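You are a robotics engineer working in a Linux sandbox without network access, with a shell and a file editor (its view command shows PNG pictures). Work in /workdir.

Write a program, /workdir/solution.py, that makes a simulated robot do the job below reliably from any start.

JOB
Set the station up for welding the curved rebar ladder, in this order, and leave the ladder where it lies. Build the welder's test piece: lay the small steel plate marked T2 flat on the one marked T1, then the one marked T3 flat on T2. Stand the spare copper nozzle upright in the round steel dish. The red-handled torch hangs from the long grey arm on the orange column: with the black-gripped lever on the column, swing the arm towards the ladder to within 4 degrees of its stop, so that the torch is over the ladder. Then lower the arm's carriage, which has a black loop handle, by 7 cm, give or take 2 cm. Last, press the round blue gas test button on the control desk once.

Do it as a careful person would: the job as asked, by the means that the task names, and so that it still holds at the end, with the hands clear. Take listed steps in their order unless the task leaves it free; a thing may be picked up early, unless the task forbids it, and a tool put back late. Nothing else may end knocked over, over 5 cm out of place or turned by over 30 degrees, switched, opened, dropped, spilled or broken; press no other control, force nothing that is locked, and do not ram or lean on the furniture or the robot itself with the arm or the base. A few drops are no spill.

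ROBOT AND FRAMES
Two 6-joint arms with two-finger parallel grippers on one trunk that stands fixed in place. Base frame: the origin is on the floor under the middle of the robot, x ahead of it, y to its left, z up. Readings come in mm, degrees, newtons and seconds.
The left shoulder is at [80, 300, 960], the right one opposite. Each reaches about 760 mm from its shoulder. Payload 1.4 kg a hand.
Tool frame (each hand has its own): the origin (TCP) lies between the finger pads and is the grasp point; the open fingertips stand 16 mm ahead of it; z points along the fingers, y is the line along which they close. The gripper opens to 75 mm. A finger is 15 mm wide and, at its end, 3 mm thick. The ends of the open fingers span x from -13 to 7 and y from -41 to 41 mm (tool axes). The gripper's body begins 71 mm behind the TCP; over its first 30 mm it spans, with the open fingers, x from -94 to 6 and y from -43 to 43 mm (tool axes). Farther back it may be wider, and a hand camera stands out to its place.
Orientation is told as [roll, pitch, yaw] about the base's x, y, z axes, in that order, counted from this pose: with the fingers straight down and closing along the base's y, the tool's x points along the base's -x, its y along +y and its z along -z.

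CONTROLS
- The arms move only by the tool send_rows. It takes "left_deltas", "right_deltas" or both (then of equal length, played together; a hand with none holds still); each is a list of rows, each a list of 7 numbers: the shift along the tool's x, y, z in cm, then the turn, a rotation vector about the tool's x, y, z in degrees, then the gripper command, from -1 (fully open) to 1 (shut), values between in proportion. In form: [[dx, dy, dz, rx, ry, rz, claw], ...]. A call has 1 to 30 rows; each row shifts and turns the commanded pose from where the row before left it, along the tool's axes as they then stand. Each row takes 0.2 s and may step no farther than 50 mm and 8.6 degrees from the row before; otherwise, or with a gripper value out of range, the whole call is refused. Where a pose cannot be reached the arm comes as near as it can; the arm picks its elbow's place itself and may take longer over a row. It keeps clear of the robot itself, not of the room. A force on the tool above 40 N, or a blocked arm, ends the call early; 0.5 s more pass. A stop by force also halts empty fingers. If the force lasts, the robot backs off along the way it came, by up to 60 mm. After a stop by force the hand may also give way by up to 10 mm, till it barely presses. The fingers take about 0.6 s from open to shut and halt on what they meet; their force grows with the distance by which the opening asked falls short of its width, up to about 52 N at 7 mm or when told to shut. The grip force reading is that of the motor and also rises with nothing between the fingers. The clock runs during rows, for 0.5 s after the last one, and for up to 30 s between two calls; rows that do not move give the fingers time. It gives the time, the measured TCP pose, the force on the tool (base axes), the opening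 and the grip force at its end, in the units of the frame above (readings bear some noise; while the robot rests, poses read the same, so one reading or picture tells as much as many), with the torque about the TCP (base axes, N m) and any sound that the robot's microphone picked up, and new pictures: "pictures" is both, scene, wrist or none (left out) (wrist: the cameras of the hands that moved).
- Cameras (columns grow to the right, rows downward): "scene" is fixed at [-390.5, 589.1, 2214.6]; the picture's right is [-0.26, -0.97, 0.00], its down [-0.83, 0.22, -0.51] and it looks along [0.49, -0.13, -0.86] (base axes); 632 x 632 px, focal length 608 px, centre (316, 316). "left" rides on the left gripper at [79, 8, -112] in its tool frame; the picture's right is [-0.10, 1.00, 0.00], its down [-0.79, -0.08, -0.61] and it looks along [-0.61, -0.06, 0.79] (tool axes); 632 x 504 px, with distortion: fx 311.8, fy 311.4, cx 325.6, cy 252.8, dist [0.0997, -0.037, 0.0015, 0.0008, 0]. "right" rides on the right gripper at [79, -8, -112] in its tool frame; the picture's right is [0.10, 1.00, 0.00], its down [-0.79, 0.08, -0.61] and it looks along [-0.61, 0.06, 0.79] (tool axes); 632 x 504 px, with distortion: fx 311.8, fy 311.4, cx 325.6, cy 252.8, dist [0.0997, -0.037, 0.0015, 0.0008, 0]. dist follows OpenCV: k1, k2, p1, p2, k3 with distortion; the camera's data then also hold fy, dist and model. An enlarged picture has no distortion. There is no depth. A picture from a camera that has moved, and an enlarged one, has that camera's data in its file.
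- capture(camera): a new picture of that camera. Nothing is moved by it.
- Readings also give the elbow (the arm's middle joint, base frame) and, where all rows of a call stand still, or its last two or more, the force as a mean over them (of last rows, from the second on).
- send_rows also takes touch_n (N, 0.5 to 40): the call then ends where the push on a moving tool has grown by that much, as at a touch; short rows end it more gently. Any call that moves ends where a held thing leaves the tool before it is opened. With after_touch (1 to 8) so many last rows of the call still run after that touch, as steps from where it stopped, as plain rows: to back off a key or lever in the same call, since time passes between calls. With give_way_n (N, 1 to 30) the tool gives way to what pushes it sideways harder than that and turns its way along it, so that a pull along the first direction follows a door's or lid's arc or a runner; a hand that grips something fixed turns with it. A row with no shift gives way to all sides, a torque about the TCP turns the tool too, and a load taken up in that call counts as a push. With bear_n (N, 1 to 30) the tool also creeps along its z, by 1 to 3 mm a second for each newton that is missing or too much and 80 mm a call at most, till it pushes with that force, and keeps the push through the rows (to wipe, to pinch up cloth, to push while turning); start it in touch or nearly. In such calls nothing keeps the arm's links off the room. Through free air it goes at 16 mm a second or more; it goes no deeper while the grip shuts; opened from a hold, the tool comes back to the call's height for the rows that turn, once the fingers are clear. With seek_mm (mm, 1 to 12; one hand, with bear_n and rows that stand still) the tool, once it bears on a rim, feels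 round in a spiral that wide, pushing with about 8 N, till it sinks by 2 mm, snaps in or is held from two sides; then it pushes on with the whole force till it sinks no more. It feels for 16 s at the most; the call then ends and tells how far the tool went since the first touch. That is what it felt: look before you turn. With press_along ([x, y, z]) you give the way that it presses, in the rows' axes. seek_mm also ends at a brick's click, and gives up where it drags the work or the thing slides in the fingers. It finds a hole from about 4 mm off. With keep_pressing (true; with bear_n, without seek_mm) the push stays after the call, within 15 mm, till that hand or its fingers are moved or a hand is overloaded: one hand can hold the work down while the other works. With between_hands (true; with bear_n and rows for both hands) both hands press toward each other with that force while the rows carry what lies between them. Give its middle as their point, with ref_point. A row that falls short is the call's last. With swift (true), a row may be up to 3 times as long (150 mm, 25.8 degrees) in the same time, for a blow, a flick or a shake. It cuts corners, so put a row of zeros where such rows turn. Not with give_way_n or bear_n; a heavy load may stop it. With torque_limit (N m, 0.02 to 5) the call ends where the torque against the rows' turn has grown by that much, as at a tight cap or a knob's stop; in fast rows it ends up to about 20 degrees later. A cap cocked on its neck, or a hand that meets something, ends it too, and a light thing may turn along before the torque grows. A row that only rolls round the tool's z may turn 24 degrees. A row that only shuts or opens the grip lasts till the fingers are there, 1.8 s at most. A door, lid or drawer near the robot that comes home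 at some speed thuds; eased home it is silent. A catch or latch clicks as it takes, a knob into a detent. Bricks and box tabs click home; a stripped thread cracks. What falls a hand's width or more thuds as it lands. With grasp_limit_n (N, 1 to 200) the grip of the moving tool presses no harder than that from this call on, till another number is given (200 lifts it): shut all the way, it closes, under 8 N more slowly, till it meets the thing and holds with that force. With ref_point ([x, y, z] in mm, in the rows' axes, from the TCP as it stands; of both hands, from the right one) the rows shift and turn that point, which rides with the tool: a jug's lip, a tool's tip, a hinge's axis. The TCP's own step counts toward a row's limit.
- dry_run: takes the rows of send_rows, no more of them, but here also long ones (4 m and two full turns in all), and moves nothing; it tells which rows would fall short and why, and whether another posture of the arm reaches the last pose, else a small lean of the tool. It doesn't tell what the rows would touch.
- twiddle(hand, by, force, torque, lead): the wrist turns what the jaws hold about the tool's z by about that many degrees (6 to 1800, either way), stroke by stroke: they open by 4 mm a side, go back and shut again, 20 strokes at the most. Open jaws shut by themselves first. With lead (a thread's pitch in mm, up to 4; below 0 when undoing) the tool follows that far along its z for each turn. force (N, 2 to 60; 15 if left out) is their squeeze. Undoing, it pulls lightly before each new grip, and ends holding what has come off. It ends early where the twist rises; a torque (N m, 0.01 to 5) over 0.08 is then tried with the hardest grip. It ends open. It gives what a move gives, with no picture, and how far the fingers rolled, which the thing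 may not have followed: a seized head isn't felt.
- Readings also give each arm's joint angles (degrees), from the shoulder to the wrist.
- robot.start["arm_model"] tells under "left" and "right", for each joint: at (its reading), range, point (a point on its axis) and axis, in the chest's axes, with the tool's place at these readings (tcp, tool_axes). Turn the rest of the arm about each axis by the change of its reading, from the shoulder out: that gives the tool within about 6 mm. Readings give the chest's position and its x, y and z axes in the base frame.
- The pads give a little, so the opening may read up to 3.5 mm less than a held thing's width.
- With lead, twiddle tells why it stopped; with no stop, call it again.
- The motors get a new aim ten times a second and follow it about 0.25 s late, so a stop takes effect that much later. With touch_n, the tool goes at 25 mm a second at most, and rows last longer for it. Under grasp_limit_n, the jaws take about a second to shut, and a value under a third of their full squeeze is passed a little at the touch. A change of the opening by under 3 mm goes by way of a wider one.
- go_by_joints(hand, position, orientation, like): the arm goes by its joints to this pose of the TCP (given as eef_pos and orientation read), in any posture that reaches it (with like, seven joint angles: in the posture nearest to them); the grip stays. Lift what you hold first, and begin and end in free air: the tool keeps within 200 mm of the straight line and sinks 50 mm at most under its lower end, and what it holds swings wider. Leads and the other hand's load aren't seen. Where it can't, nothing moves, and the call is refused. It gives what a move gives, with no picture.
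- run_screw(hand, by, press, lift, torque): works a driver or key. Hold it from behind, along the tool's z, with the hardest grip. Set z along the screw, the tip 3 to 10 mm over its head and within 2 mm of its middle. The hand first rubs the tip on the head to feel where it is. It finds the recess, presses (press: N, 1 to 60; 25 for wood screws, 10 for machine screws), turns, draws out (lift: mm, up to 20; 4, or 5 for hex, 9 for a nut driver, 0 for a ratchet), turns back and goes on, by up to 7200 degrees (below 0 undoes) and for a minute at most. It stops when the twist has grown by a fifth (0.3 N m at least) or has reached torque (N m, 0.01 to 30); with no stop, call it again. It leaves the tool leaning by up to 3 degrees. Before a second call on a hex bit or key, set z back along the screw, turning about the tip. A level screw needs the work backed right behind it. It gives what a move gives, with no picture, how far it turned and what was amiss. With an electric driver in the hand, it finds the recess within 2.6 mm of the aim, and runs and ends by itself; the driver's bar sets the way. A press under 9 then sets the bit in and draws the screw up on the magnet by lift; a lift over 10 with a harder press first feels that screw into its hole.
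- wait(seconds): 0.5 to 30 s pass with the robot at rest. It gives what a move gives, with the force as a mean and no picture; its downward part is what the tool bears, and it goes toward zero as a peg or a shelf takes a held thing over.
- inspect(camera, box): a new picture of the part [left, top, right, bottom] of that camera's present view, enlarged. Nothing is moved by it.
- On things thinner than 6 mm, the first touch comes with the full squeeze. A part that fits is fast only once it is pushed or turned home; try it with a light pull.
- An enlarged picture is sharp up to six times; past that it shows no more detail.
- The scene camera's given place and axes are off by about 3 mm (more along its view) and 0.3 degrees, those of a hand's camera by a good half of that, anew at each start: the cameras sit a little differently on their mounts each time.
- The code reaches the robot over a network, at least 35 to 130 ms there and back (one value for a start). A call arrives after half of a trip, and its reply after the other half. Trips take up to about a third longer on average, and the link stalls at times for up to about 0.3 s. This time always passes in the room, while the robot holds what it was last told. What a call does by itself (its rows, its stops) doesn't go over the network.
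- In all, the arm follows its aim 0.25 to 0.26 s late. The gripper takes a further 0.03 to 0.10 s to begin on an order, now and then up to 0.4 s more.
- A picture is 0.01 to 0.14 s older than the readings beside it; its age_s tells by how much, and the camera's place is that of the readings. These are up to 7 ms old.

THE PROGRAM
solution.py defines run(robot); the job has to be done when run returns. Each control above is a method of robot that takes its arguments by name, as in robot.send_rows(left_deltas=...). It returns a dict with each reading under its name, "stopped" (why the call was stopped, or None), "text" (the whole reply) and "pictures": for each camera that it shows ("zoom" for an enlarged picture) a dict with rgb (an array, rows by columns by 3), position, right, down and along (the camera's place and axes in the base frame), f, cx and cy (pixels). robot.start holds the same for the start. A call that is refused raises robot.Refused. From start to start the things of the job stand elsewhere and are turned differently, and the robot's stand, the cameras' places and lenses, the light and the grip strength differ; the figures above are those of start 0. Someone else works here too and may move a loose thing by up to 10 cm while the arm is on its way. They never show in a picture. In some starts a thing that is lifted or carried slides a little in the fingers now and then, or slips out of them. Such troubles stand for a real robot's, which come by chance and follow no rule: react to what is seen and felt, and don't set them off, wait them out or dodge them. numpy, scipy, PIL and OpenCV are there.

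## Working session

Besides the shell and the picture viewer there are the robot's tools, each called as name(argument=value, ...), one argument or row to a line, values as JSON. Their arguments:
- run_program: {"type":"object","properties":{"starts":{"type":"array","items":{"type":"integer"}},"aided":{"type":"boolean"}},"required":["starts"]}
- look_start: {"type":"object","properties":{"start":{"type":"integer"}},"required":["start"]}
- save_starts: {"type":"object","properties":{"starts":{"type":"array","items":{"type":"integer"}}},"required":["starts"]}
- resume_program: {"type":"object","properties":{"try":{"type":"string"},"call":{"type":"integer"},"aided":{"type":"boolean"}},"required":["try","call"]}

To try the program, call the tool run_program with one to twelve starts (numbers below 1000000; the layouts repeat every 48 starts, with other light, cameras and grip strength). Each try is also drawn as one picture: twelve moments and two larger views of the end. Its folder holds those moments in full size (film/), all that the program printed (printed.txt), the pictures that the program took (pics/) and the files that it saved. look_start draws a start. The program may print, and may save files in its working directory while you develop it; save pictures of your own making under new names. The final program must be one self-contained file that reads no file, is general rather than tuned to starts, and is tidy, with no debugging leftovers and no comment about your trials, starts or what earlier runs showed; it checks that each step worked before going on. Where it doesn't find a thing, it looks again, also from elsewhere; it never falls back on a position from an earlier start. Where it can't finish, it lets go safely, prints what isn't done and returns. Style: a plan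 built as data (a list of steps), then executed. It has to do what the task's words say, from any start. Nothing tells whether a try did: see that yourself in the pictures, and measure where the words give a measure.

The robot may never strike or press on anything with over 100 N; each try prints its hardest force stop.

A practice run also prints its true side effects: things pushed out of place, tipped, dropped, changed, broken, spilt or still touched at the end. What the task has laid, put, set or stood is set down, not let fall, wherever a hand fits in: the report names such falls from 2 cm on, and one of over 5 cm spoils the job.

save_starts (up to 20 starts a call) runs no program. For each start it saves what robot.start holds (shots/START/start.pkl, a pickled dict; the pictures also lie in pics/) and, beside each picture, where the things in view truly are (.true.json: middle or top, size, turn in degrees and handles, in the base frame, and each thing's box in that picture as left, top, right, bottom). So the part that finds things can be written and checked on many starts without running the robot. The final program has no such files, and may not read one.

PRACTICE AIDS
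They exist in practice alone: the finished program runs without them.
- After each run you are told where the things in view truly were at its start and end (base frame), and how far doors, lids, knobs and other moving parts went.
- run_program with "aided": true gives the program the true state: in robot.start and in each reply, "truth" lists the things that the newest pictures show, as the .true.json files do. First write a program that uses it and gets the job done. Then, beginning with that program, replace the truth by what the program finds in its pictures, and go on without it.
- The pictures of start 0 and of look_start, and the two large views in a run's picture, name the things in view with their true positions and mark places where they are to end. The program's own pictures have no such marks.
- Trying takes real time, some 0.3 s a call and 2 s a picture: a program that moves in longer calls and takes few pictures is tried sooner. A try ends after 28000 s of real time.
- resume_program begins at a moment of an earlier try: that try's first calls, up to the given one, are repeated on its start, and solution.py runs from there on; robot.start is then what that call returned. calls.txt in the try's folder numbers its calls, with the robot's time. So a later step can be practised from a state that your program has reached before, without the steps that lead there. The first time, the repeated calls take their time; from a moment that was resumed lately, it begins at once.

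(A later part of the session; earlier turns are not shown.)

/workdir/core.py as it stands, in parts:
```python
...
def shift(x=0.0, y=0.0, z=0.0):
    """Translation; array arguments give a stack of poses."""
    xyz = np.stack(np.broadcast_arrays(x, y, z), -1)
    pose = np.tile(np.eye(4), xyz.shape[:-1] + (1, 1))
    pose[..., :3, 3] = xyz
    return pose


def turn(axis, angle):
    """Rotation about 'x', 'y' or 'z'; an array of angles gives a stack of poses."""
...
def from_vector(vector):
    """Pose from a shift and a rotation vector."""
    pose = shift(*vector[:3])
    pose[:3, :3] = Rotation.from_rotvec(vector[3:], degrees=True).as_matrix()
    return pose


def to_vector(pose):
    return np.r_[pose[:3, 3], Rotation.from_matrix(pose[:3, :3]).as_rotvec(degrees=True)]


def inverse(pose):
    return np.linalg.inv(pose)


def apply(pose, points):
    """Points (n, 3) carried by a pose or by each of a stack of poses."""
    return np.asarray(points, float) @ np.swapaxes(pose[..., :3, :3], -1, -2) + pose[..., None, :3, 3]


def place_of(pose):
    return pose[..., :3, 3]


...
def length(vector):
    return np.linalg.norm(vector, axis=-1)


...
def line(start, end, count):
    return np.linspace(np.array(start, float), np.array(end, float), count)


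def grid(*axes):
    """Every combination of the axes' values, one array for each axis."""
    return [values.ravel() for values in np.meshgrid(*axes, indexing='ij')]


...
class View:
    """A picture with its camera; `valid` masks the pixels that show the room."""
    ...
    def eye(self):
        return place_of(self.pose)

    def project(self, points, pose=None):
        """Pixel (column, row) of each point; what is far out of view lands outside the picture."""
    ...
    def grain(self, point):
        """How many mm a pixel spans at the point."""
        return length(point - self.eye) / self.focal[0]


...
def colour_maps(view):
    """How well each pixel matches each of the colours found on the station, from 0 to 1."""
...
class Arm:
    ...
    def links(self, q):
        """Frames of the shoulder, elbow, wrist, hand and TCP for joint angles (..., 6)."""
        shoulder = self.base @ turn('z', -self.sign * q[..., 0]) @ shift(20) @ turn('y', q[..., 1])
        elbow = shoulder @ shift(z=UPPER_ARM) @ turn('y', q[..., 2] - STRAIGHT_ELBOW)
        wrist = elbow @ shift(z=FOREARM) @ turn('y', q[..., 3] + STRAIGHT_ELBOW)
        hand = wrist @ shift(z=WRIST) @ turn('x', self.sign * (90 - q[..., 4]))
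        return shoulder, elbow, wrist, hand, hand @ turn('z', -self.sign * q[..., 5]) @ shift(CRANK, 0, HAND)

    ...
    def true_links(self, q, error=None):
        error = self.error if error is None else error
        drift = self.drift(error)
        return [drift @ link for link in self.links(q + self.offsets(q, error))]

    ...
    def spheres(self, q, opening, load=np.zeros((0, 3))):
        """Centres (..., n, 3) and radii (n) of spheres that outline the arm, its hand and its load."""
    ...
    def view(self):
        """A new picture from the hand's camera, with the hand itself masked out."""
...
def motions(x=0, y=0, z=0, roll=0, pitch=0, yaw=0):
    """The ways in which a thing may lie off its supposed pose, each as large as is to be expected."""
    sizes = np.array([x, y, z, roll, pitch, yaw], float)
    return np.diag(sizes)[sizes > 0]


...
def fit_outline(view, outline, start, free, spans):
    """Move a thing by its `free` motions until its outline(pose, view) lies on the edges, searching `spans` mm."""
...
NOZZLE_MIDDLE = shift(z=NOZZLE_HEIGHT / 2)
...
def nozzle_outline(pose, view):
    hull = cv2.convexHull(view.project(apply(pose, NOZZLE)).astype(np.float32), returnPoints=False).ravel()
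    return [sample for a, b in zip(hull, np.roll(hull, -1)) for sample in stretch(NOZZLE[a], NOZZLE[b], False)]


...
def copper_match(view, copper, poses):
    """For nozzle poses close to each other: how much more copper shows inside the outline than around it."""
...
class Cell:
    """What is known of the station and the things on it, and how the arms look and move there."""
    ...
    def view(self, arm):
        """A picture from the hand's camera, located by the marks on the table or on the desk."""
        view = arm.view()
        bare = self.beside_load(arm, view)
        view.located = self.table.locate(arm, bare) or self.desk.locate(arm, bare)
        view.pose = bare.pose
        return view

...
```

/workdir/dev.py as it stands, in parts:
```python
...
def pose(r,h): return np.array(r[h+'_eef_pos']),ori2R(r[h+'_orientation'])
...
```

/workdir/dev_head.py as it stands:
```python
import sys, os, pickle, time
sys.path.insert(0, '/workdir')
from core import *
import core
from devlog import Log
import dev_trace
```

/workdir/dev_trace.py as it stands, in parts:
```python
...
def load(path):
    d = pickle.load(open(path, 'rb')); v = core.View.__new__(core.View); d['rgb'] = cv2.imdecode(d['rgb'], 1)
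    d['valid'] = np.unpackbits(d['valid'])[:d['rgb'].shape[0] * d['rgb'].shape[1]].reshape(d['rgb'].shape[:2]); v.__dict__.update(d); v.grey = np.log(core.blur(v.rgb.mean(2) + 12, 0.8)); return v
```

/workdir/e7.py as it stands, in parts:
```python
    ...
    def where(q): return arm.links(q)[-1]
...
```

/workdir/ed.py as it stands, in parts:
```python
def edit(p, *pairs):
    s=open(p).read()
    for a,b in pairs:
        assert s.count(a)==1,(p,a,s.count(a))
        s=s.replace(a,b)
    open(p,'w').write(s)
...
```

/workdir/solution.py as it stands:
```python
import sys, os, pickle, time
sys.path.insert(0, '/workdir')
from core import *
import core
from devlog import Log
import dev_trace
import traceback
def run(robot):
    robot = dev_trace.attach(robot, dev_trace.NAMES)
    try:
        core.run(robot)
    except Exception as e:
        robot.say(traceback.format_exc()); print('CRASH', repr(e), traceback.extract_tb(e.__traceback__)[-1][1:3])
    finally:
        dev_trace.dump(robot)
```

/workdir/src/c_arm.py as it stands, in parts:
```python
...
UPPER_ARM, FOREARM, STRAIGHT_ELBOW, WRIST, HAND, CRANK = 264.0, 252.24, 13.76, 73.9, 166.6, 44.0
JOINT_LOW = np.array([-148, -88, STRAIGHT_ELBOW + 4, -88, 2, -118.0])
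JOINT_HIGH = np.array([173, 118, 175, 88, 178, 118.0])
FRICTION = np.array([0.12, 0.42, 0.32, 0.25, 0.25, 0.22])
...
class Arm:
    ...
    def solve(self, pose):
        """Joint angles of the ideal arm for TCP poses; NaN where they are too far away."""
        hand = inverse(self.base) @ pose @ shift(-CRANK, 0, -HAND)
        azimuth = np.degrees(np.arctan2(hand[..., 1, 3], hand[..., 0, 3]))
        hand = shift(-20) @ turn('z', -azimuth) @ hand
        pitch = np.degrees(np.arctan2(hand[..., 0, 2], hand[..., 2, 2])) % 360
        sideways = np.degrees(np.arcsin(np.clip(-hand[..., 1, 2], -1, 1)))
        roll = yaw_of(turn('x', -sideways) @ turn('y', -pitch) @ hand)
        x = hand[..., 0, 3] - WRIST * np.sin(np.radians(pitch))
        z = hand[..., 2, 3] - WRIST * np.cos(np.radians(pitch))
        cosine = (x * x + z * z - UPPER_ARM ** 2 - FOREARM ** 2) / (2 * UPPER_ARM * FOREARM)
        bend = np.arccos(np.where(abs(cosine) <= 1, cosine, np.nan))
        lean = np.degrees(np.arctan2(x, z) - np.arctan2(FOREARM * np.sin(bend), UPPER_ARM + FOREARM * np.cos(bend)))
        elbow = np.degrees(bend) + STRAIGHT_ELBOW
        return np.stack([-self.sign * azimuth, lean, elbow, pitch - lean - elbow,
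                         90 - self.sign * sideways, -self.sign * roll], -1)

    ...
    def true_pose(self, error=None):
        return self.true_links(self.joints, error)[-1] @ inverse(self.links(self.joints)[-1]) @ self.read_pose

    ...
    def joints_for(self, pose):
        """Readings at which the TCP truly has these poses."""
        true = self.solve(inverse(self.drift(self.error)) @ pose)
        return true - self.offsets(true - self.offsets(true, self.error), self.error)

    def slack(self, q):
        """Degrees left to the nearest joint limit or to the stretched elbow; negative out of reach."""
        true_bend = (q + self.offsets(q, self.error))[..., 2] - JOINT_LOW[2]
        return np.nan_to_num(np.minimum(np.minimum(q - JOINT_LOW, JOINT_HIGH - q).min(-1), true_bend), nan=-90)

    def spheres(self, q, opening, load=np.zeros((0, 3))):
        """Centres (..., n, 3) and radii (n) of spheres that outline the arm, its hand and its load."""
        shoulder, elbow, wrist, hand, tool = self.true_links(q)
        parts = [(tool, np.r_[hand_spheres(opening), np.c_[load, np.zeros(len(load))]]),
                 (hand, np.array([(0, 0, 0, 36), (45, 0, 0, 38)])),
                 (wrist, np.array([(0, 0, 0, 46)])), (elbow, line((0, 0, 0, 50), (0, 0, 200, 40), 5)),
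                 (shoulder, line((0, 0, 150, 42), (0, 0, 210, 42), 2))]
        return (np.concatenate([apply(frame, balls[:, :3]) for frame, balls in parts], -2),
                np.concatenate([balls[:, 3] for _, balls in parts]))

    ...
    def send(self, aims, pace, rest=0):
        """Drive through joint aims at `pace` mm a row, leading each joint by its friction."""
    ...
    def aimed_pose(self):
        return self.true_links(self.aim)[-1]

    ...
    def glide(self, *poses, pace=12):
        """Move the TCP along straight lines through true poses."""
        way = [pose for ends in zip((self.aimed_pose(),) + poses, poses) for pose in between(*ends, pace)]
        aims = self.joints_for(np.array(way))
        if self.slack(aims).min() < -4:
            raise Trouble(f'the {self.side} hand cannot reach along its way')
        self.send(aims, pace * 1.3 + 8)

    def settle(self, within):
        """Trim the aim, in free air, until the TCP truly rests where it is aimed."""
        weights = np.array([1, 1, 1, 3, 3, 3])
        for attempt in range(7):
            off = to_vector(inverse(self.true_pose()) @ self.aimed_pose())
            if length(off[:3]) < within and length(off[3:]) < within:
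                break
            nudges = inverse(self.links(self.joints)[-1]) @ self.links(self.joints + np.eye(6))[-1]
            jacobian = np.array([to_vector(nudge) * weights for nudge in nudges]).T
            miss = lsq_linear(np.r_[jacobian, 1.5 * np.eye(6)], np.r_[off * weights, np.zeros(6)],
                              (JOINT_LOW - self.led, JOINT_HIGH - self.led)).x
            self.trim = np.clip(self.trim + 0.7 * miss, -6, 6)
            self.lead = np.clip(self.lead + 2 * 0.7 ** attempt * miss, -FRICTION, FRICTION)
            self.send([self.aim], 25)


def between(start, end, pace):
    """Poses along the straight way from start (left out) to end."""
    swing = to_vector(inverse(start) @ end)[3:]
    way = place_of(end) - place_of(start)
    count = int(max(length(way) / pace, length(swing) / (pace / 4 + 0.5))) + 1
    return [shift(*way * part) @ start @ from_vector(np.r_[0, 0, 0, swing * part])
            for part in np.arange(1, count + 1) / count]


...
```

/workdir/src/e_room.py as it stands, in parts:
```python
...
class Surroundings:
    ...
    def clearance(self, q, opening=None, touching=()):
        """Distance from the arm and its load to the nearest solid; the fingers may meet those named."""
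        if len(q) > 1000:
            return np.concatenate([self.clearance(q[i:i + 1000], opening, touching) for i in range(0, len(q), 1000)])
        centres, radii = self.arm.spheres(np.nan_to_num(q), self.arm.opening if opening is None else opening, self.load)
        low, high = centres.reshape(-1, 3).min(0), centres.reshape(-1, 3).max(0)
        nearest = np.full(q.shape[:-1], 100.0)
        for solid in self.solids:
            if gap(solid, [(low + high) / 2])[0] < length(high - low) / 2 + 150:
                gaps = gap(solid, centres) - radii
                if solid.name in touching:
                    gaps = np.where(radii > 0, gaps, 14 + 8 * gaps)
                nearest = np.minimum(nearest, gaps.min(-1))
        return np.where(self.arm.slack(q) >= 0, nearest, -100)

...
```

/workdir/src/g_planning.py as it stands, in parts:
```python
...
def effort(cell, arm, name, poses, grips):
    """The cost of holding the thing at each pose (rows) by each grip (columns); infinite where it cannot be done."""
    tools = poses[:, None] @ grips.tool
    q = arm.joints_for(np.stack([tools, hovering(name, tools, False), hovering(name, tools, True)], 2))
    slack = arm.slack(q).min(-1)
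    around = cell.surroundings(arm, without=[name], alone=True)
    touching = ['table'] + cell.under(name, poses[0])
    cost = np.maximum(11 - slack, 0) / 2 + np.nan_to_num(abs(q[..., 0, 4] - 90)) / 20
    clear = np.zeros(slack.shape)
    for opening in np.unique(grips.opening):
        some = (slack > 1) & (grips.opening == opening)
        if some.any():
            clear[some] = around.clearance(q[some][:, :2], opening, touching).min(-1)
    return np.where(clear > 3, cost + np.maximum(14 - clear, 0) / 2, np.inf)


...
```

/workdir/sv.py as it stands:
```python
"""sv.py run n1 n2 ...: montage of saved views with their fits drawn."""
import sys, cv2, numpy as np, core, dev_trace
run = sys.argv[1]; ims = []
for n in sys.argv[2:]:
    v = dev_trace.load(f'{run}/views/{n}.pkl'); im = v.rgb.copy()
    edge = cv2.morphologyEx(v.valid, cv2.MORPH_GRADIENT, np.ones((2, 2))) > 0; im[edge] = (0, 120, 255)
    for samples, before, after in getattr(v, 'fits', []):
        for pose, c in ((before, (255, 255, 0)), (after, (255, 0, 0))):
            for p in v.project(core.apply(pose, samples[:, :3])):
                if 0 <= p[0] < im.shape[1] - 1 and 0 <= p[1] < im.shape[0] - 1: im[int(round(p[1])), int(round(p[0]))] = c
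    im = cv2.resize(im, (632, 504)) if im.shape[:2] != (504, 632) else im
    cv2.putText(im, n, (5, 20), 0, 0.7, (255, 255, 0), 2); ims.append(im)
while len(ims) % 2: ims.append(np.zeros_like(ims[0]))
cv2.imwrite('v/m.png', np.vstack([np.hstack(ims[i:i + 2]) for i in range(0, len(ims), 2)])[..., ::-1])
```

```bash
cd /workdir && cat mk.sh && sed -n 240,247p runs/027_start27/calls.txt | cut -c1-200; cat > e9.py <<'E'
def run(robot):
    import cv2, numpy as np
    v = core.View(robot.start['pictures']['scene']) if 'scene' in robot.start.get('pictures', {}) else core.View(robot.capture(camera='scene')['pictures']['scene'])
    p = v.project([(252, 683, 1254)])[0]
    box = [int(p[0] - 90), int(min(p[1] - 90, 632 - 180)), int(p[0] + 90), int(min(p[1] + 90, 632))]
    r = robot.inspect(camera='scene', box=box)
    cv2.imwrite('z1.png', r['pictures']['zoom']['rgb'][..., ::-1])
    r = robot.wait(seconds=1); print(r['text'][:1500])
    for k in range(3):
        r = robot.send_rows(left_deltas=[[0, 0, -1.0, 0, 0, 0, -1]])
        print(r['left_eef_pos'], r['left_joint angles'], r['left_contact_force'], [l for l in r['text'].split('\n') if 'leant' in l])
    r = robot.inspect(camera='scene', box=box)
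    cv2.imwrite('z2.png', r['pictures']['zoom']['rgb'][..., ::-1])
E
./mk.sh e9.py
```

```text
#!/bin/bash
# mk.sh file: development build
cd /workdir; cat src/[a-y]_*.py > core.py; cat dev_head.py "$@" > solution.py; python3 -c "import core"; python3 lint.py core.py; python3 lint.py solution.py
240 500.3 s send_rows
241 501.7 s send_rows
242 503.7 s send_rows
243 505.3 s send_rows
244 512.1 s send_rows
245 515.8 s send_rows
246 515.9 s capture
247 523.1 s send_rows
```

resume_program(
  try="runs/027_start27",
  call=243,
)

```text
start 27: the program ran to its end; ended at 510 s after 7 calls; force stops 0; side effects: dish was pushed out of place; torch arm is still touched; picture: runs/028_start27/film.png
truly, at the start (base frame, mm): steel test coupon middle [730.0, 233.0, 905.0], turned 62.0 degrees; steel test coupon middle [674.0, 76.0, 905.0], turned -148.0 degrees; steel test coupon middle [731.0, -37.0, 905.0], turned 69.0 degrees; copper gas nozzle middle [642.0, -474.0, 936.0], turned 167.0 degrees; steel parts dish middle [625.0, -234.0, 921.0], turned 62.0 degrees; torch swing lever middle [473.0, 852.0, 1192.0], turned to 25.0 degrees (shut 0.0, open 32.0); torch lift carriage middle [479.0, 809.0, 1257.0], slid to 90.0 (shut -8.0, open 100.0); gas test button middle [218.0, 625.0, 930.0], slid to -0.0 (shut 0.0, open 5.0); curved rebar ladder middle [1495.0, -395.0, 913.0], turned 180.0 degrees; weld button middle [310.0, 625.0, 930.0], slid to -0.0 (shut 0.0, open 5.0); wire brush middle [805.0, 360.0, 920.0], turned -87.0 degrees; bend button middle [126.0, 625.0, 930.0], slid to -0.0 (shut 0.0, open 5.0); pusher valve knob middle [310.0, 715.0, 938.0], turned to 0.0 degrees (shut 0.0, open 76.0)
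truly, at the end (base frame, mm): steel test coupon middle [676.0, 75.0, 915.0], turned 43.0 degrees; steel test coupon middle [674.0, 76.0, 905.0], turned -148.0 degrees; steel test coupon middle [678.0, 75.0, 925.0], turned 162.0 degrees; copper gas nozzle middle [635.0, -149.0, 951.0], turned -136.0 degrees; steel parts dish middle [625.0, -151.0, 921.0], turned 54.0 degrees; torch swing lever middle [470.0, 853.0, 1192.0], turned to -0.0 degrees (shut 0.0, open 32.0); torch lift carriage middle [457.0, 811.0, 1257.0], slid to 89.5 (shut -8.0, open 100.0); curved rebar ladder middle [1495.0, -395.0, 913.0], turned 180.0 degrees; weld button middle [310.0, 625.0, 930.0], slid to -0.0 (shut 0.0, open 5.0); bend button middle [126.0, 625.0, 930.0], slid to -0.0 (shut 0.0, open 5.0); current dial middle [126.0, 715.0, 941.0], turned to 0.0 degrees (shut 0.0, open 240.0); torch arm middle [535.0, 752.0, 1341.0], slid to 99.7 (shut 0.0, open 220.0); return button middle [34.0, 625.0, 930.0], slid to -0.0 (shut 0.0, open 5.0); welder switch middle [34.0, 715.0, 938.0], turned to 0.0 degrees (shut 0.0, open 76.0)
truly, parts that move: torch swing lever turns from 0 (shut) to 32 (open) degrees: 25 at the start, -0 to 25 on the way, -0 at the end; torch lift carriage slides from -8 (shut) to 100 (open) mm: 90 at the start, 89.5 to 90 on the way, 89.5 at the end; gas test button slides from 0 (shut) to 5 (open) mm: -0 at the start, -0 to -0 on the way, -0 at the end; weld button slides from 0 (shut) to 5 (open) mm: -0 at the start, -0 to -0 on the way, -0 at the end; bend button slides from 0 (shut) to 5 (open) mm: -0 at the start, -0 to -0 on the way, -0 at the end; pusher valve knob turns from 0 (shut) to 76 (open) degrees: 0 at the start, 0 to 0 on the way, 0 at the end;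 return button slides from 0 (shut) to 5 (open) mm: -0 at the start, -0 to -0 on the way, -0 at the end; current dial turns from 0 (shut) to 240 (open) degrees: 0 at the start, 0 to 0 on the way, 0 at the end
time: 507.2
left_eef_pos: [374.9, 634.5, 1071.8]
left_orientation: [-48.3, -1.2, 77.8]
left_contact_force: [-1.7, -8.4, -3.9]
left_mean force: [-1.22, -7.6, -3.7]
left_ft_torque: [-0.06, 0.13, 0.06]
left_grip_width: 75.0
left_grasp_force: 0.1
left_joint angles: [-63.3, 41.7, 0.0, 39.4, 82.1, 44.0, 21.1]
left_elbow: [146.1, 473.0, 1155.0]
right_eef_pos: [305.1, -505.6, 1066.3]
right_orientation: [0.1, -24.8, -40.1]
right_contact_force: [0.1, -0.3, -0.1]
right_mean force: [0.89, -0.64, 0.51]
right_ft_torque: [-0.05, 0.0, 0.02]
right_grip_width: 74.6
right_grasp_force: 0.1
right_joint angles: [-40.0, -0.1, 0.0, 85.6, 69.7, 89.9, 0.0]
right_elbow: [76.6, -312.6, 1223.9]
chest position: [-0.2, -0.2, 960.0]
chest axes: [[1.0, 0.0, 0.0], [0.0, 1.0, 0.0001], [0.0, -0.0001, 1.0]]
[369.0, 630.4, 1077.3] [-63.7, 42.8, 0.0, 35.9, 86.5, 43.7, 19.8] [2.4, -1.8, -0.2] ['the left forearm leant on something, up to 11 N']
[362.3, 629.6, 1084.0] [-64.5, 43.8, 0.0, 32.5, 90.2, 43.2, 18.4] [2.6, -1.8, 1.2] ['the left forearm leant on something, up to 11 N']
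[360.7, 629.3, 1085.4] [-64.7, 44.1, 0.0, 31.8, 90.9, 43.0, 18.3] [0.3, -8.9, -3.2] ['the left forearm leant on something, up to 8 N']
```

```bash
cd /workdir && python3 -c "
import cv2,numpy as np
a,b=[cv2.imread(f'runs/028_start27/z{k}.png') for k in (1,2)]
cv2.imwrite('v/m.png',np.hstack([a,b])); print(a.shape)"; grep -o '{"name": "torch arm"[^}]*}' shots/*/pics/*true.json | head -3 | cut -c1-700;  grep -o '{"name": "torch lift[^}]*}' shots/27/pics/*true.json | head -3 | cut -c1-700
```

```text
(632, 632, 3)
shots/27/pics/000_left.true.json:{"name": "torch lift carriage", "centre": [479.0, 809.0, 1257.0], "handles": [[498.0, 671.0, 1256.0]], "moves": "slides", "axis": [0.0, 0.0, 1.0], "now": 90.0, "shut_open": [-8.0, 100.0]}
shots/27/pics/000_right.true.json:{"name": "torch lift carriage", "centre": [479.0, 809.0, 1257.0], "handles": [[498.0, 671.0, 1256.0]], "moves": "slides", "axis": [0.0, 0.0, 1.0], "now": 90.0, "shut_open": [-8.0, 100.0]}
shots/27/pics/000_scene.true.json:{"name": "torch lift carriage", "centre": [479.0, 809.0, 1257.0], "handles": [[498.0, 671.0, 1256.0]], "moves": "slides", "axis": [0.0, 0.0, 1.0], "now": 90.0, "shut_open": [-8.0, 100.0], "box": [40, 433, 187, 606]}
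```

View /workdir/v/m.png

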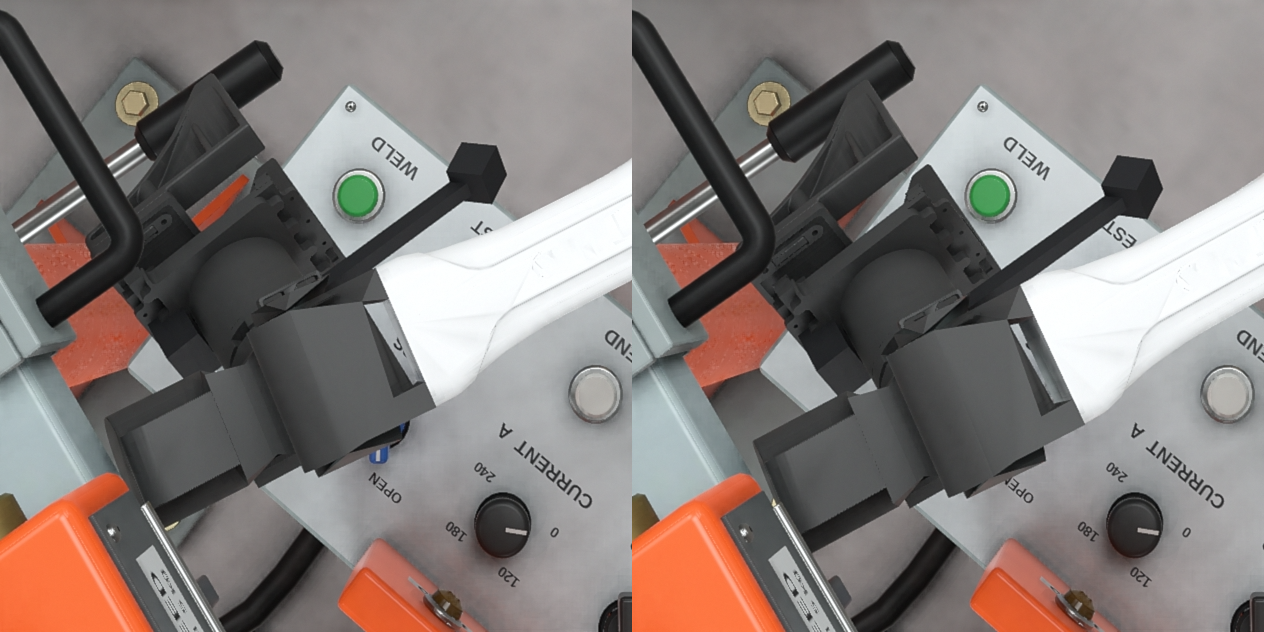

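```bash
cd /workdir && ls runs/028_start27/pics | head; cat > t34.py <<'E'
import pickle,sys,json,glob,cv2,numpy as np,core
from core import *
np.set_printoptions(precision=1,suppress=True,linewidth=200)
class R:
    class Refused(Exception): pass
    def __init__(s,S): s.start=pickle.load(open(f'shots/{S}/start.pkl','rb'))
    def go_by_joints(s,**k): raise s.Refused()
def draw(arm,q,view,op=75,scale=1):
    im=cv2.resize(view.rgb.copy(),None,fx=scale,fy=scale); c,r=arm.spheres(np.array(q),op)
    for p,x,rad in zip(view.project(c),c,r):
        cv2.circle(im,tuple(np.int32(p*scale).tolist()),int(scale*rad/view.grain(x))+1,(255,255,0),1)
    L=arm.true_links(np.array(q))
    for F in L[2:4]:
        for k,col in enumerate([(255,0,0),(0,255,0),(0,0,255)]):
            a,b=view.project(apply(F,[(0,0,0),np.eye(3)[k]*50]))*scale; cv2.line(im,tuple(np.int32(a).tolist()),tuple(np.int32(b).tolist()),col,2)
    return im
def pic(path):
    d=json.load(open(path[:-4]+'.json')); d=d.get('camera',d); d['rgb']=cv2.imread(path)[...,::-1].copy(); return d
if __name__=='__main__':
    cell=Cell(R(27)); f=sorted(glob.glob('runs/028_start27/pics/*zoom*.png')); print(f); print(open(f[0][:-4]+'.json').read()[:600])
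E
python3 t34.py
```

```text
282_scene.json
282_scene.png
283_zoom.json
283_zoom.png
288_zoom.json
288_zoom.png
['runs/028_start27/pics/283_zoom.png', 'runs/028_start27/pics/288_zoom.png']
{"position": [216.0, 581.5, 2319.6], "right": [-0.7843, -0.6204, 0.0], "down": [-0.5886, 0.7441, -0.3159], "along": [0.196, -0.2478, -0.9488], "f": 2159.5, "cx": 519.6, "cy": -477.5, "age_s": 0.108}
```

```bash
cd /workdir && cat > t35.py <<'E'
from t34 import *
cell=Cell(R(27)); v=View(pic('runs/028_start27/pics/283_zoom.png'))
a=draw(cell.arms[0],[-63.3,41.7,39.4,82.1,44.0,21.1],v,scale=1.4)
s=R(0); c=Cell(s); v0=View(s.start['pictures']['scene']); b=draw(c.arms[0],c.arms[0].joints,v0,scale=4)
p=(v0.project([place_of(c.arms[0].links(c.arms[0].joints)[2])])[0]*4).astype(int); b=b[max(p[1]-380,0):,max(p[0]-440,0):][:a.shape[0],:a.shape[1]]
cv2.imwrite('v/m.png',np.hstack([a,b])[...,::-1])
E
python3 t35.py
```

```text
(no output)
```

View /workdir/v/m.png

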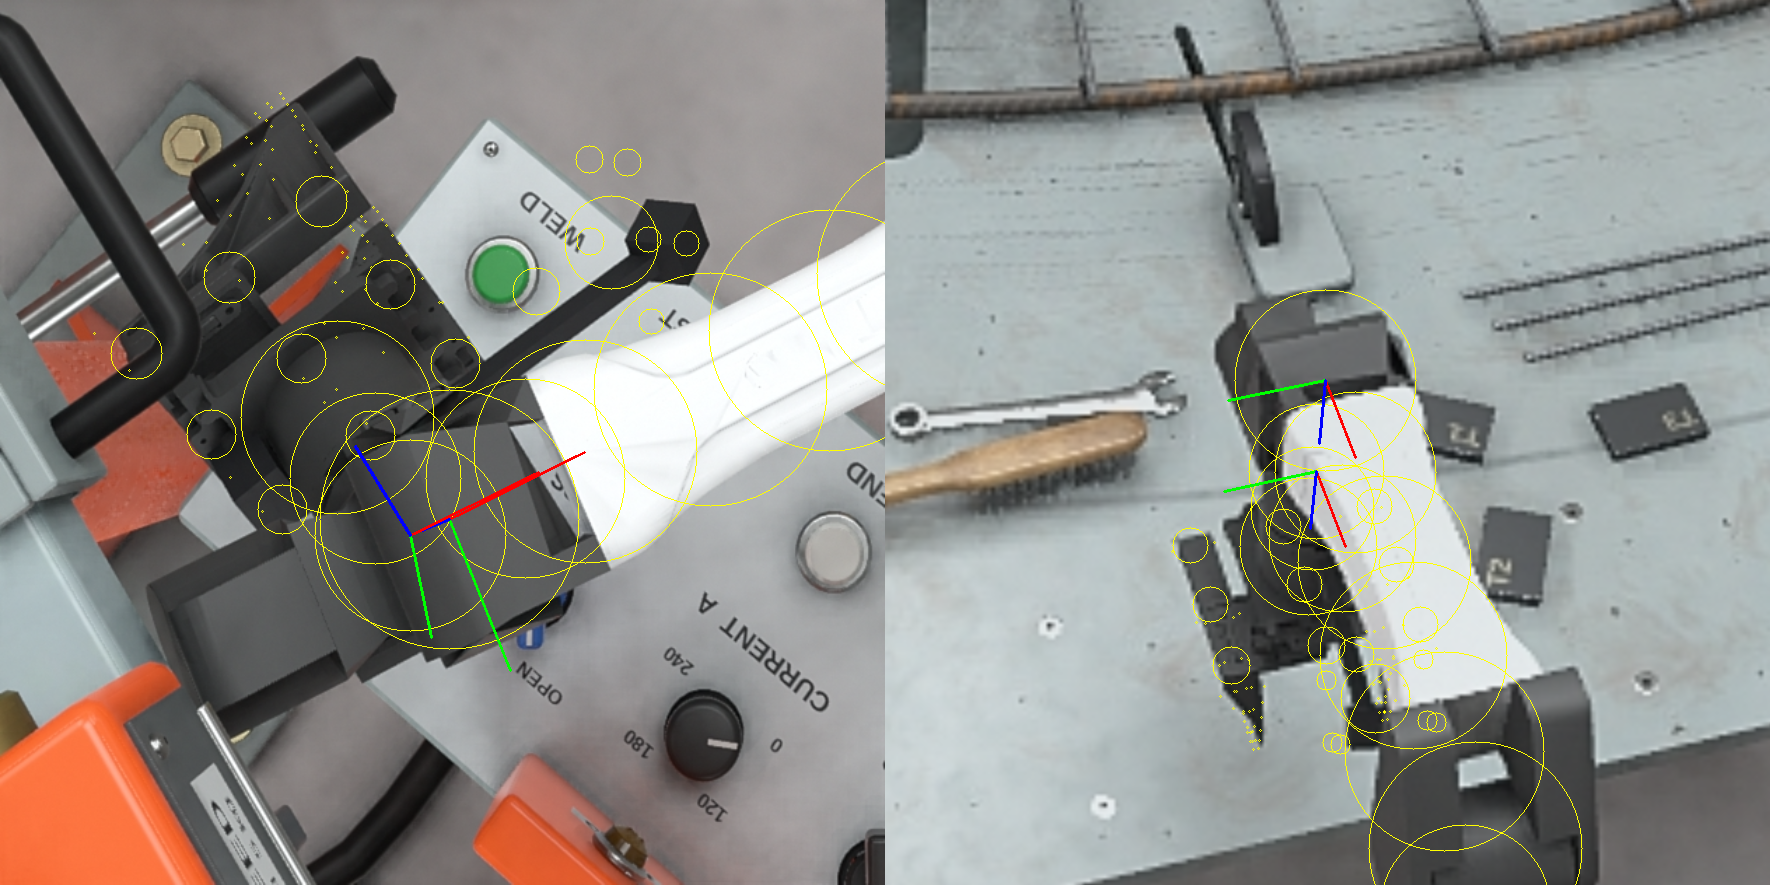

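```bash
cd /workdir && cat > t36.py <<'E'
import dev_trace, core, re, sys, glob, numpy as np
from core import *
np.set_printoptions(precision=1,suppress=True,linewidth=200)
for run in sorted(glob.glob('runs/02[237]_*')):
    lines=open(f'{run}/log.txt').read().split('\n')
    for i,l in enumerate(lines):
        m=re.search(r'check_hold\( view(\d+) \) -> None Load\(nozzle \[(.*)\]',l)
        if m:
            v=dev_trace.load(f'{run}/views/{m[1]}.pkl'); 
            if not getattr(v,'fits',None): continue
            tool=v.fits[0][1]; held=from_vector(np.array(eval(m[2])))
            sunk,piv=grid(np.arange(-6,46,2),np.arange(-40,41,4))
            hands=tool@shift(z=10)@turn('y',piv)@shift(z=-10)@inverse(tool)@shift(z=-sunk)@tool
            sc=copper_match(v,colour_maps(v)['copper'],hands@held); k=(sc-abs(piv)/1000-abs(sunk)/2000).argmax()
            nom=sc[(sunk==0)&(piv==0)][0]
            def outline(hand, view):
                s = np.array(nozzle_outline(hand @ held, view)); return np.c_[apply(held, s[:, :3]), s[:, 3:6] @ held[:3, :3].T, s[:, 6]]
            f=fit_outline(v,outline,hands[k],motions(x=2.5,y=1,z=2.5,pitch=1.5),(5,3,2,1.2))
            ts=[t for t in (v.truth or []) if 'nozzle' in t['name']]
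            est=place_of(f.pose@held@NOZZLE_MIDDLE)
            print(run[5:],m[1],f'nom {nom:.2f} best {sc[k]:.2f} sunk {sunk[k]} piv {piv[k]} sup {f.support:.2f}',to_vector(inverse(tool@held)@f.pose@held), (est-ts[0]['centre'],ts[0]['tilt']) if ts else '')
E
python3 t36.py
```

```text
023_start1 235 nom 0.78 best 1.01 sunk 26 piv -40 sup 0.41 [ 36.7  -0.7 -14.6  -0.  -39.2   0. ] (array([ -6. ,   4.9, -24.3]), 1)
023_start1 238 nom 0.78 best 0.93 sunk 18 piv -20 sup 0.51 [ 14.3  -0.4 -15.2  -0.  -20.1  -0. ] (array([-13.6,   8. , -19.4]), 1)
023_start10 118 nom 0.63 best 1.00 sunk 26 piv -40 sup 0.41 [ 39.2  -0.6 -16.6   0.  -39.8   0. ] (array([  4.3, -10.6, -22.7]), 0)
023_start10 121 nom 0.66 best 0.99 sunk 26 piv -40 sup 0.42 [ 39.9  -0.8 -14.5  -0.  -39.9  -0. ] (array([  6.3, -12.4, -21.1]), 0)
023_start11 142 nom 0.74 best 1.10 sunk 24 piv -36 sup 0.47 [ 31.7  -0.6 -14.3  -0.  -36.1   0. ] (array([ -2.2,  -6.8, -21.7]), 1)
023_start11 144 nom 0.77 best 1.06 sunk 26 piv -36 sup 0.60 [ 34.4  -0.7 -15.7  -0.  -36.1  -0. ] (array([ -3.7,  -9.2, -22.1]), 1)
023_start12 765 nom 0.75 best 1.07 sunk 24 piv -40 sup 0.42 [ 40.   -0.9 -12.7   0.  -40.6   0. ] (array([ 15.7,   2.9, -20.7]), 1)
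023_start12 768 nom 0.72 best 0.98 sunk 22 piv -36 sup 0.40 [ 33.7  -0.7 -12.6   0.  -35.9   0. ] (array([ 11.5,   6.9, -19.4]), 0)
023_start18 146 nom 0.68 best 0.97 sunk 20 piv -40 sup 0.63 [ 38.   -0.9  -8.7   0.  -40.5   0. ] (array([ 16.3,  -6.5, -18.4]), 0)
023_start18 149 nom 0.66 best 0.92 sunk 22 piv -40 sup 0.42 [ 36.1  -0.7 -14.8   0.  -39.9  -0. ] (array([ 15.7,  -2.4, -25.2]), 0)
023_start8 132 nom 0.77 best 1.00 sunk 10 piv -24 sup 0.61 [ 12.7   0.   -9.3  -0.  -22.7  -0. ] (array([ 3.9,  2.3, -9.8]), 0)
023_start8 135 nom 0.76 best 1.01 sunk 10 piv -24 sup 0.61 [ 14.    0.4 -10.6  -0.  -22.8  -0. ] (array([  4.2,   1.2, -10.2]), 0)
027_start18 152 nom 0.62 best 1.00 sunk 22 piv -40 sup 0.59 [ 39.2  -0.9 -11.    0.  -40.3   0. ] (array([ 18. ,  -7.9, -20.2]), 1)
027_start18 156 nom 0.61 best 0.95 sunk 20 piv -36 sup 0.42 [ 33.   -0.8 -11.3  -0.  -35.9   0. ] (array([ 15.3,  -3. , -19.4]), 0)
027_start27 177 nom 0.58 best 1.08 sunk 30 piv -8 sup 0.76 [  5.6   0.5 -29.4  -0.   -7.9   0. ] (array([ 4.6, -5.7, -2.6]), 2)
027_start27 184 nom 0.59 best 1.07 sunk 34 piv -12 sup 0.66 [  8.7   0.1 -31.2  -0.  -11.3   0. ] (array([ 3.2, -5.3, -4.2]), 1)
027_start27 186 nom 0.59 best 1.06 sunk 28 piv 4 sup 0.98 [ -2.7   0.3 -24.5   0.    3.5  -0. ] (array([ 0.6, -5. ,  1.3]), 1)
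027_start28 139 nom 0.68 best 0.98 sunk 22 piv -40 sup 0.43 [ 36.8  -0.4 -10.6   0.  -39.9   0. ] (array([ 19.1,  -3.3, -18.1]), 0)
027_start28 143 nom 0.73 best 1.02 sunk 22 piv -40 sup 0.48 [ 38.6  -0.5  -9.4  -0.  -40.2  -0. ] (array([ 21.3,   0.7, -17.5]), 0)
```

```bash
cd /workdir && cat > t36.py <<'E'
import dev_trace, core, re, sys, glob, numpy as np
from core import *
np.set_printoptions(precision=2,suppress=True,linewidth=200)
for run in sorted(glob.glob('runs/02[237]_*')):
    lines=open(f'{run}/log.txt').read().split('\n')
    for i,l in enumerate(lines):
        m=re.search(r'check_hold\( view(\d+) \) -> None Load\(nozzle \[(.*)\]',l)
        if m:
            v=dev_trace.load(f'{run}/views/{m[1]}.pkl'); 
            if not getattr(v,'fits',None): continue
            tool=v.fits[0][1]; held=from_vector(np.array(eval(m[2])))
            sunk=np.arange(-6,46,2)
            hands=shift(z=-sunk)@tool
            sc=copper_match(v,colour_maps(v)['copper'],hands@held); k=sc.argmax()
            def outline(hand, view):
                s = np.array(nozzle_outline(hand @ held, view)); return np.c_[apply(held, s[:, :3]), s[:, 3:6] @ held[:3, :3].T, s[:, 6]]
            fs=[fit_outline(v,outline,shift(z=-s)@tool,motions(x=2.5,y=1,z=2.5,pitch=1.5),(5,3,2,1.2)) for s in range(0,43,7)]
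            print(run[5:],m[1],f'sunk {sunk[k]}',sc[::3],np.array([f.support for f in fs]))
E
python3 t36.py; python3 sv.py runs/027_start28 139 143 && cp v/m.png v/a.png && python3 sv.py runs/027_start18 152 156 && python3 -c "
import cv2,numpy as np
a,b=cv2.imread('v/a.png'),cv2.imread('v/m.png')
cv2.imwrite('v/m.png',np.hstack([cv2.resize(x[40:360,o+240:o+420],None,fx=2.4,fy=2.4,interpolation=cv2.INTER_NEAREST) for x in (a,b) for o in (0,632)]))"
```

```text
023_start1 235 sunk -6 [0.8  0.78 0.7  0.65 0.59 0.59 0.56 0.51 0.41] [0.96 0.57 0.55 0.45 0.39 0.32 0.13]
023_start1 238 sunk 6 [0.74 0.78 0.82 0.7  0.68 0.63 0.55 0.49 0.4 ] [0.92 0.65 0.67 0.5  0.44 0.34 0.22]
023_start10 118 sunk 6 [0.58 0.64 0.71 0.58 0.58 0.58 0.56 0.5  0.42] [0.89 0.93 0.52 0.5  0.4  0.3  0.25]
023_start10 121 sunk 4 [0.61 0.67 0.72 0.59 0.59 0.58 0.55 0.52 0.43] [0.86 0.7  0.68 0.59 0.52 0.46 0.29]
023_start11 142 sunk 6 [0.53 0.74 0.85 0.61 0.56 0.56 0.53 0.5  0.45] [0.96 0.96 0.49 0.43 0.35 0.32 0.2 ]
023_start11 144 sunk 6 [0.53 0.77 0.87 0.63 0.57 0.55 0.53 0.52 0.46] [0.92 0.92 0.53 0.46 0.43 0.36 0.23]
023_start12 765 sunk 4 [0.6  0.75 0.77 0.59 0.58 0.58 0.54 0.5  0.42] [0.9  0.56 0.46 0.45 0.38 0.3  0.17]
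023_start12 768 sunk 4 [0.57 0.72 0.74 0.55 0.55 0.53 0.53 0.47 0.4 ] [0.89 0.57 0.54 0.49 0.44 0.38 0.28]
023_start18 146 sunk 2 [0.64 0.67 0.61 0.56 0.55 0.57 0.52 0.47 0.39] [0.81 0.63 0.52 0.49 0.37 0.28 0.19]
023_start18 149 sunk 2 [0.61 0.65 0.61 0.53 0.53 0.55 0.51 0.45 0.37] [0.81 0.53 0.48 0.46 0.4  0.35 0.22]
023_start8 132 sunk 8 [0.7  0.77 0.88 0.81 0.74 0.7  0.64 0.57 0.49] [0.96 0.73 0.54 0.5  0.43 0.34 0.22]
023_start8 135 sunk 8 [0.7  0.77 0.86 0.84 0.75 0.69 0.65 0.57 0.49] [1.   0.74 0.62 0.51 0.47 0.39 0.33]
027_start18 152 sunk 6 [0.55 0.62 0.72 0.6  0.58 0.58 0.57 0.51 0.4 ] [0.86 0.97 0.53 0.48 0.44 0.34 0.22]
027_start18 156 sunk 6 [0.52 0.6  0.69 0.57 0.56 0.58 0.57 0.49 0.39] [0.79 0.65 0.54 0.47 0.39 0.28 0.21]
027_start27 177 sunk 30 [0.45 0.58 0.71 0.75 0.86 0.99 1.07 0.91 0.79] [0.79 0.82 0.83 0.93 0.88 0.73 0.58]
027_start27 184 sunk 32 [0.46 0.59 0.72 0.74 0.86 1.01 1.03 0.91 0.79] [0.8  0.82 0.83 0.9  0.86 0.71 0.56]
027_start27 186 sunk 28 [0.45 0.59 0.72 0.75 0.93 1.01 1.03 0.91 0.79] [0.73 0.77 0.75 0.9  0.88 0.73 0.51]
027_start28 139 sunk 4 [0.59 0.7  0.76 0.58 0.55 0.52 0.5  0.44 0.4 ] [0.81 0.48 0.51 0.47 0.33 0.26 0.16]
027_start28 143 sunk 4 [0.61 0.74 0.78 0.62 0.55 0.53 0.52 0.46 0.42] [0.85 0.68 0.56 0.48 0.4  0.34 0.14]
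```

View /workdir/v/m.png

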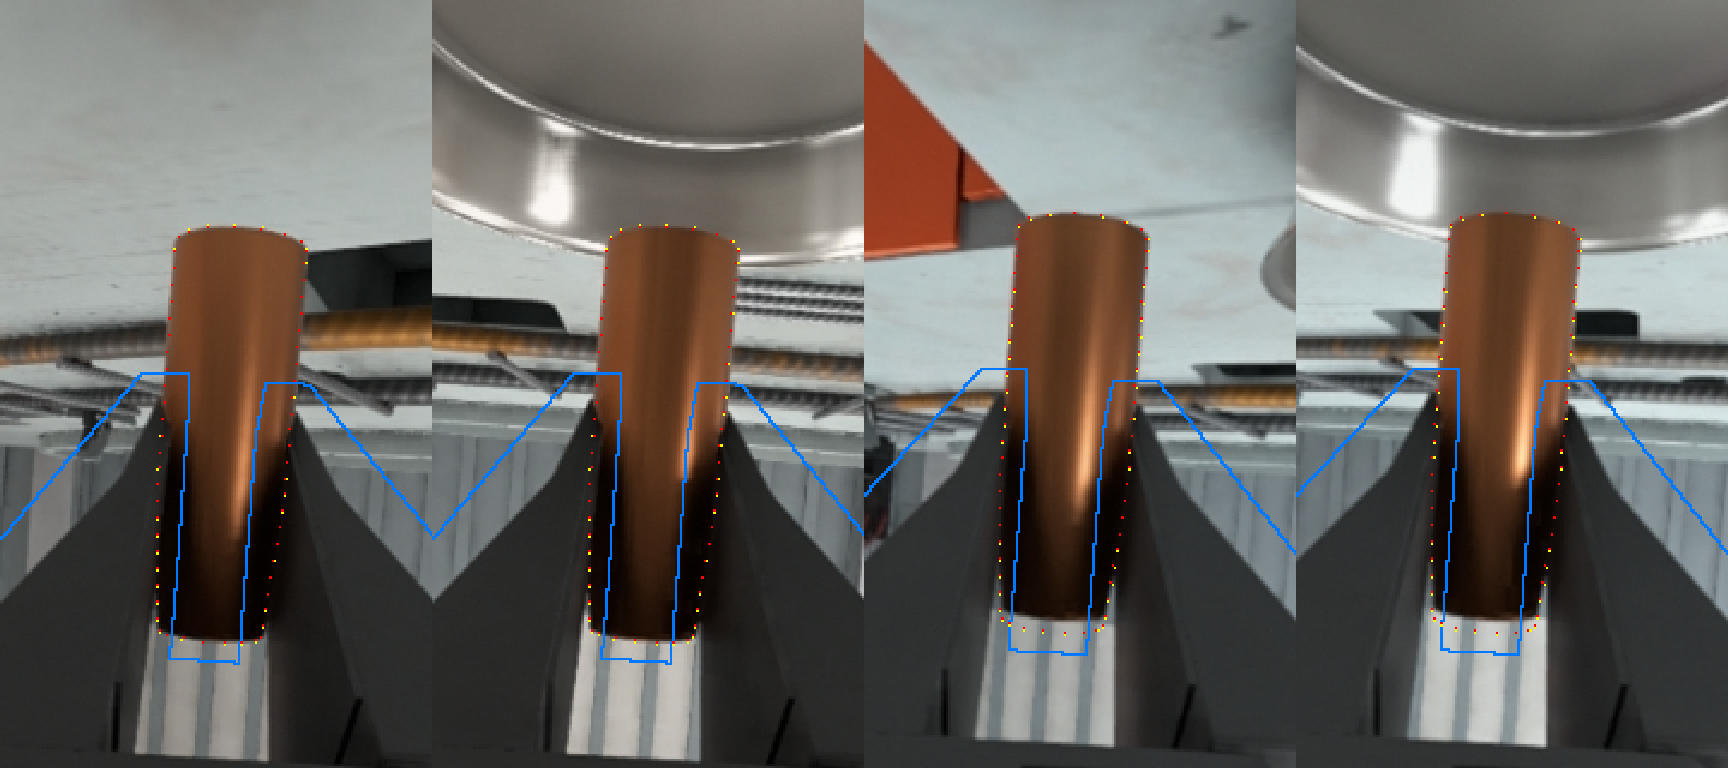

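```bash
cd /workdir && cat ed.py && python3 - <<'E'
from ed import *
edit('src/c_arm.py',
('''        """Joint angles of the ideal arm for TCP poses; NaN where they are too far away."""''',
 '''        """Joint angles of the ideal arm for TCP poses; the elbow bends back a degree for each mm out of reach."""'''),
('''        bend = np.arccos(np.where(abs(cosine) <= 1, cosine, np.nan))
''','''        bend = np.arccos(np.clip(cosine, -1, 1)) - np.radians(np.maximum(np.hypot(x, z) - UPPER_ARM - FOREARM, 0))
'''),
('''        return np.nan_to_num(np.minimum(np.minimum(q - JOINT_LOW, JOINT_HIGH - q).min(-1), true_bend), nan=-90)
''','''        return np.minimum(np.minimum(q - JOINT_LOW, JOINT_HIGH - q).min(-1), true_bend)
'''),
('''(hand, np.array([(0, 0, 0, 36), (45, 0, 0, 38)])),''','''(hand, line((0, 0, 0, 40), (-70, 0, 0, 38), 3)),'''),
('''        aims = self.joints_for(np.array(way))
        if self.slack(aims).min() < -4:
''','''        aims = self.joints_for(np.array(way))
        overreach = np.clip(JOINT_LOW[2] - aims[:, 2:3], 0, 12)
        aims += overreach * (0, -0.5, 1, -0.5, 0, 0)
        if self.slack(aims).min() < -4:
'''),
)
between('src/c_arm.py','    def settle(self, within):','\n\ndef between(','''    def settle(self, within):
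        """Trim the aim until the TCP truly rests where it is aimed; trim that does not help is taken back."""
        weights, tried = np.array([1, 1, 1, 3, 3, 3]), []
        for attempt in range(8):
            off = to_vector(inverse(self.true_pose()) @ self.aimed_pose())
            if length(off[:3]) < within and length(off[3:]) < within:
                return
            tried.append((length(off * weights) + 0.8 * attempt, self.trim))
            nudges = inverse(self.links(self.joints)[-1]) @ self.links(self.joints + np.eye(6))[-1]
            jacobian = np.array([to_vector(nudge) * weights for nudge in nudges]).T
            miss = lsq_linear(np.r_[jacobian, 1.5 * np.eye(6)], np.r_[off * weights, np.zeros(6)],
                              (JOINT_LOW - self.led, JOINT_HIGH - self.led)).x
            self.trim = np.clip(self.trim + 0.7 * miss, -6, 6) if attempt < 7 else min(tried, key=lambda t: t[0])[1]
            self.lead = np.clip(self.lead + 2 * 0.7 ** attempt * miss, -FRICTION, FRICTION)
            self.send([self.aim], 25)

    def lower(self, pose):
        """Glide down to a pose and settle there; False if something holds the hand up."""
        self.glide(pose, pace=8)
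        self.settle(1.5)
        return self.true_pose()[2, 3] < pose[2, 3] + 4.5
''')
edit('src/e_room.py',('self.arm.spheres(np.nan_to_num(q), self','self.arm.spheres(q, self'))
edit('src/g_planning.py',('np.nan_to_num(abs(q[..., 0, 4] - 90))','abs(q[..., 0, 4] - 90)'))
E
sed -n '/def settle/,/^def between/p' src/c_arm.py; grep -n "nan" src/*.py
```

```text
def edit(p, *pairs):
    s=open(p).read()
    for a,b in pairs:
        assert s.count(a)==1,(p,a,s.count(a))
        s=s.replace(a,b)
    open(p,'w').write(s)
def between(p, a, b, new):
    s=open(p).read(); i=s.index(a); j=s.index(b, i) if b else len(s)
    open(p,'w').write(s[:i]+new+s[j:])
    def settle(self, within):
        """Trim the aim until the TCP truly rests where it is aimed; trim that does not help is taken back."""
        weights, tried = np.array([1, 1, 1, 3, 3, 3]), []
        for attempt in range(8):
            off = to_vector(inverse(self.true_pose()) @ self.aimed_pose())
            if length(off[:3]) < within and length(off[3:]) < within:
                return
            tried.append((length(off * weights) + 0.8 * attempt, self.trim))
            nudges = inverse(self.links(self.joints)[-1]) @ self.links(self.joints + np.eye(6))[-1]
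            jacobian = np.array([to_vector(nudge) * weights for nudge in nudges]).T
            miss = lsq_linear(np.r_[jacobian, 1.5 * np.eye(6)], np.r_[off * weights, np.zeros(6)],
                              (JOINT_LOW - self.led, JOINT_HIGH - self.led)).x
            self.trim = np.clip(self.trim + 0.7 * miss, -6, 6) if attempt < 7 else min(tried, key=lambda t: t[0])[1]
            self.lead = np.clip(self.lead + 2 * 0.7 ** attempt * miss, -FRICTION, FRICTION)
            self.send([self.aim], 25)

    def lower(self, pose):
        """Glide down to a pose and settle there; False if something holds the hand up."""
        self.glide(pose, pace=8)
        self.settle(1.5)
        return self.true_pose()[2, 3] < pose[2, 3] + 4.5


def between(start, end, pace):
```

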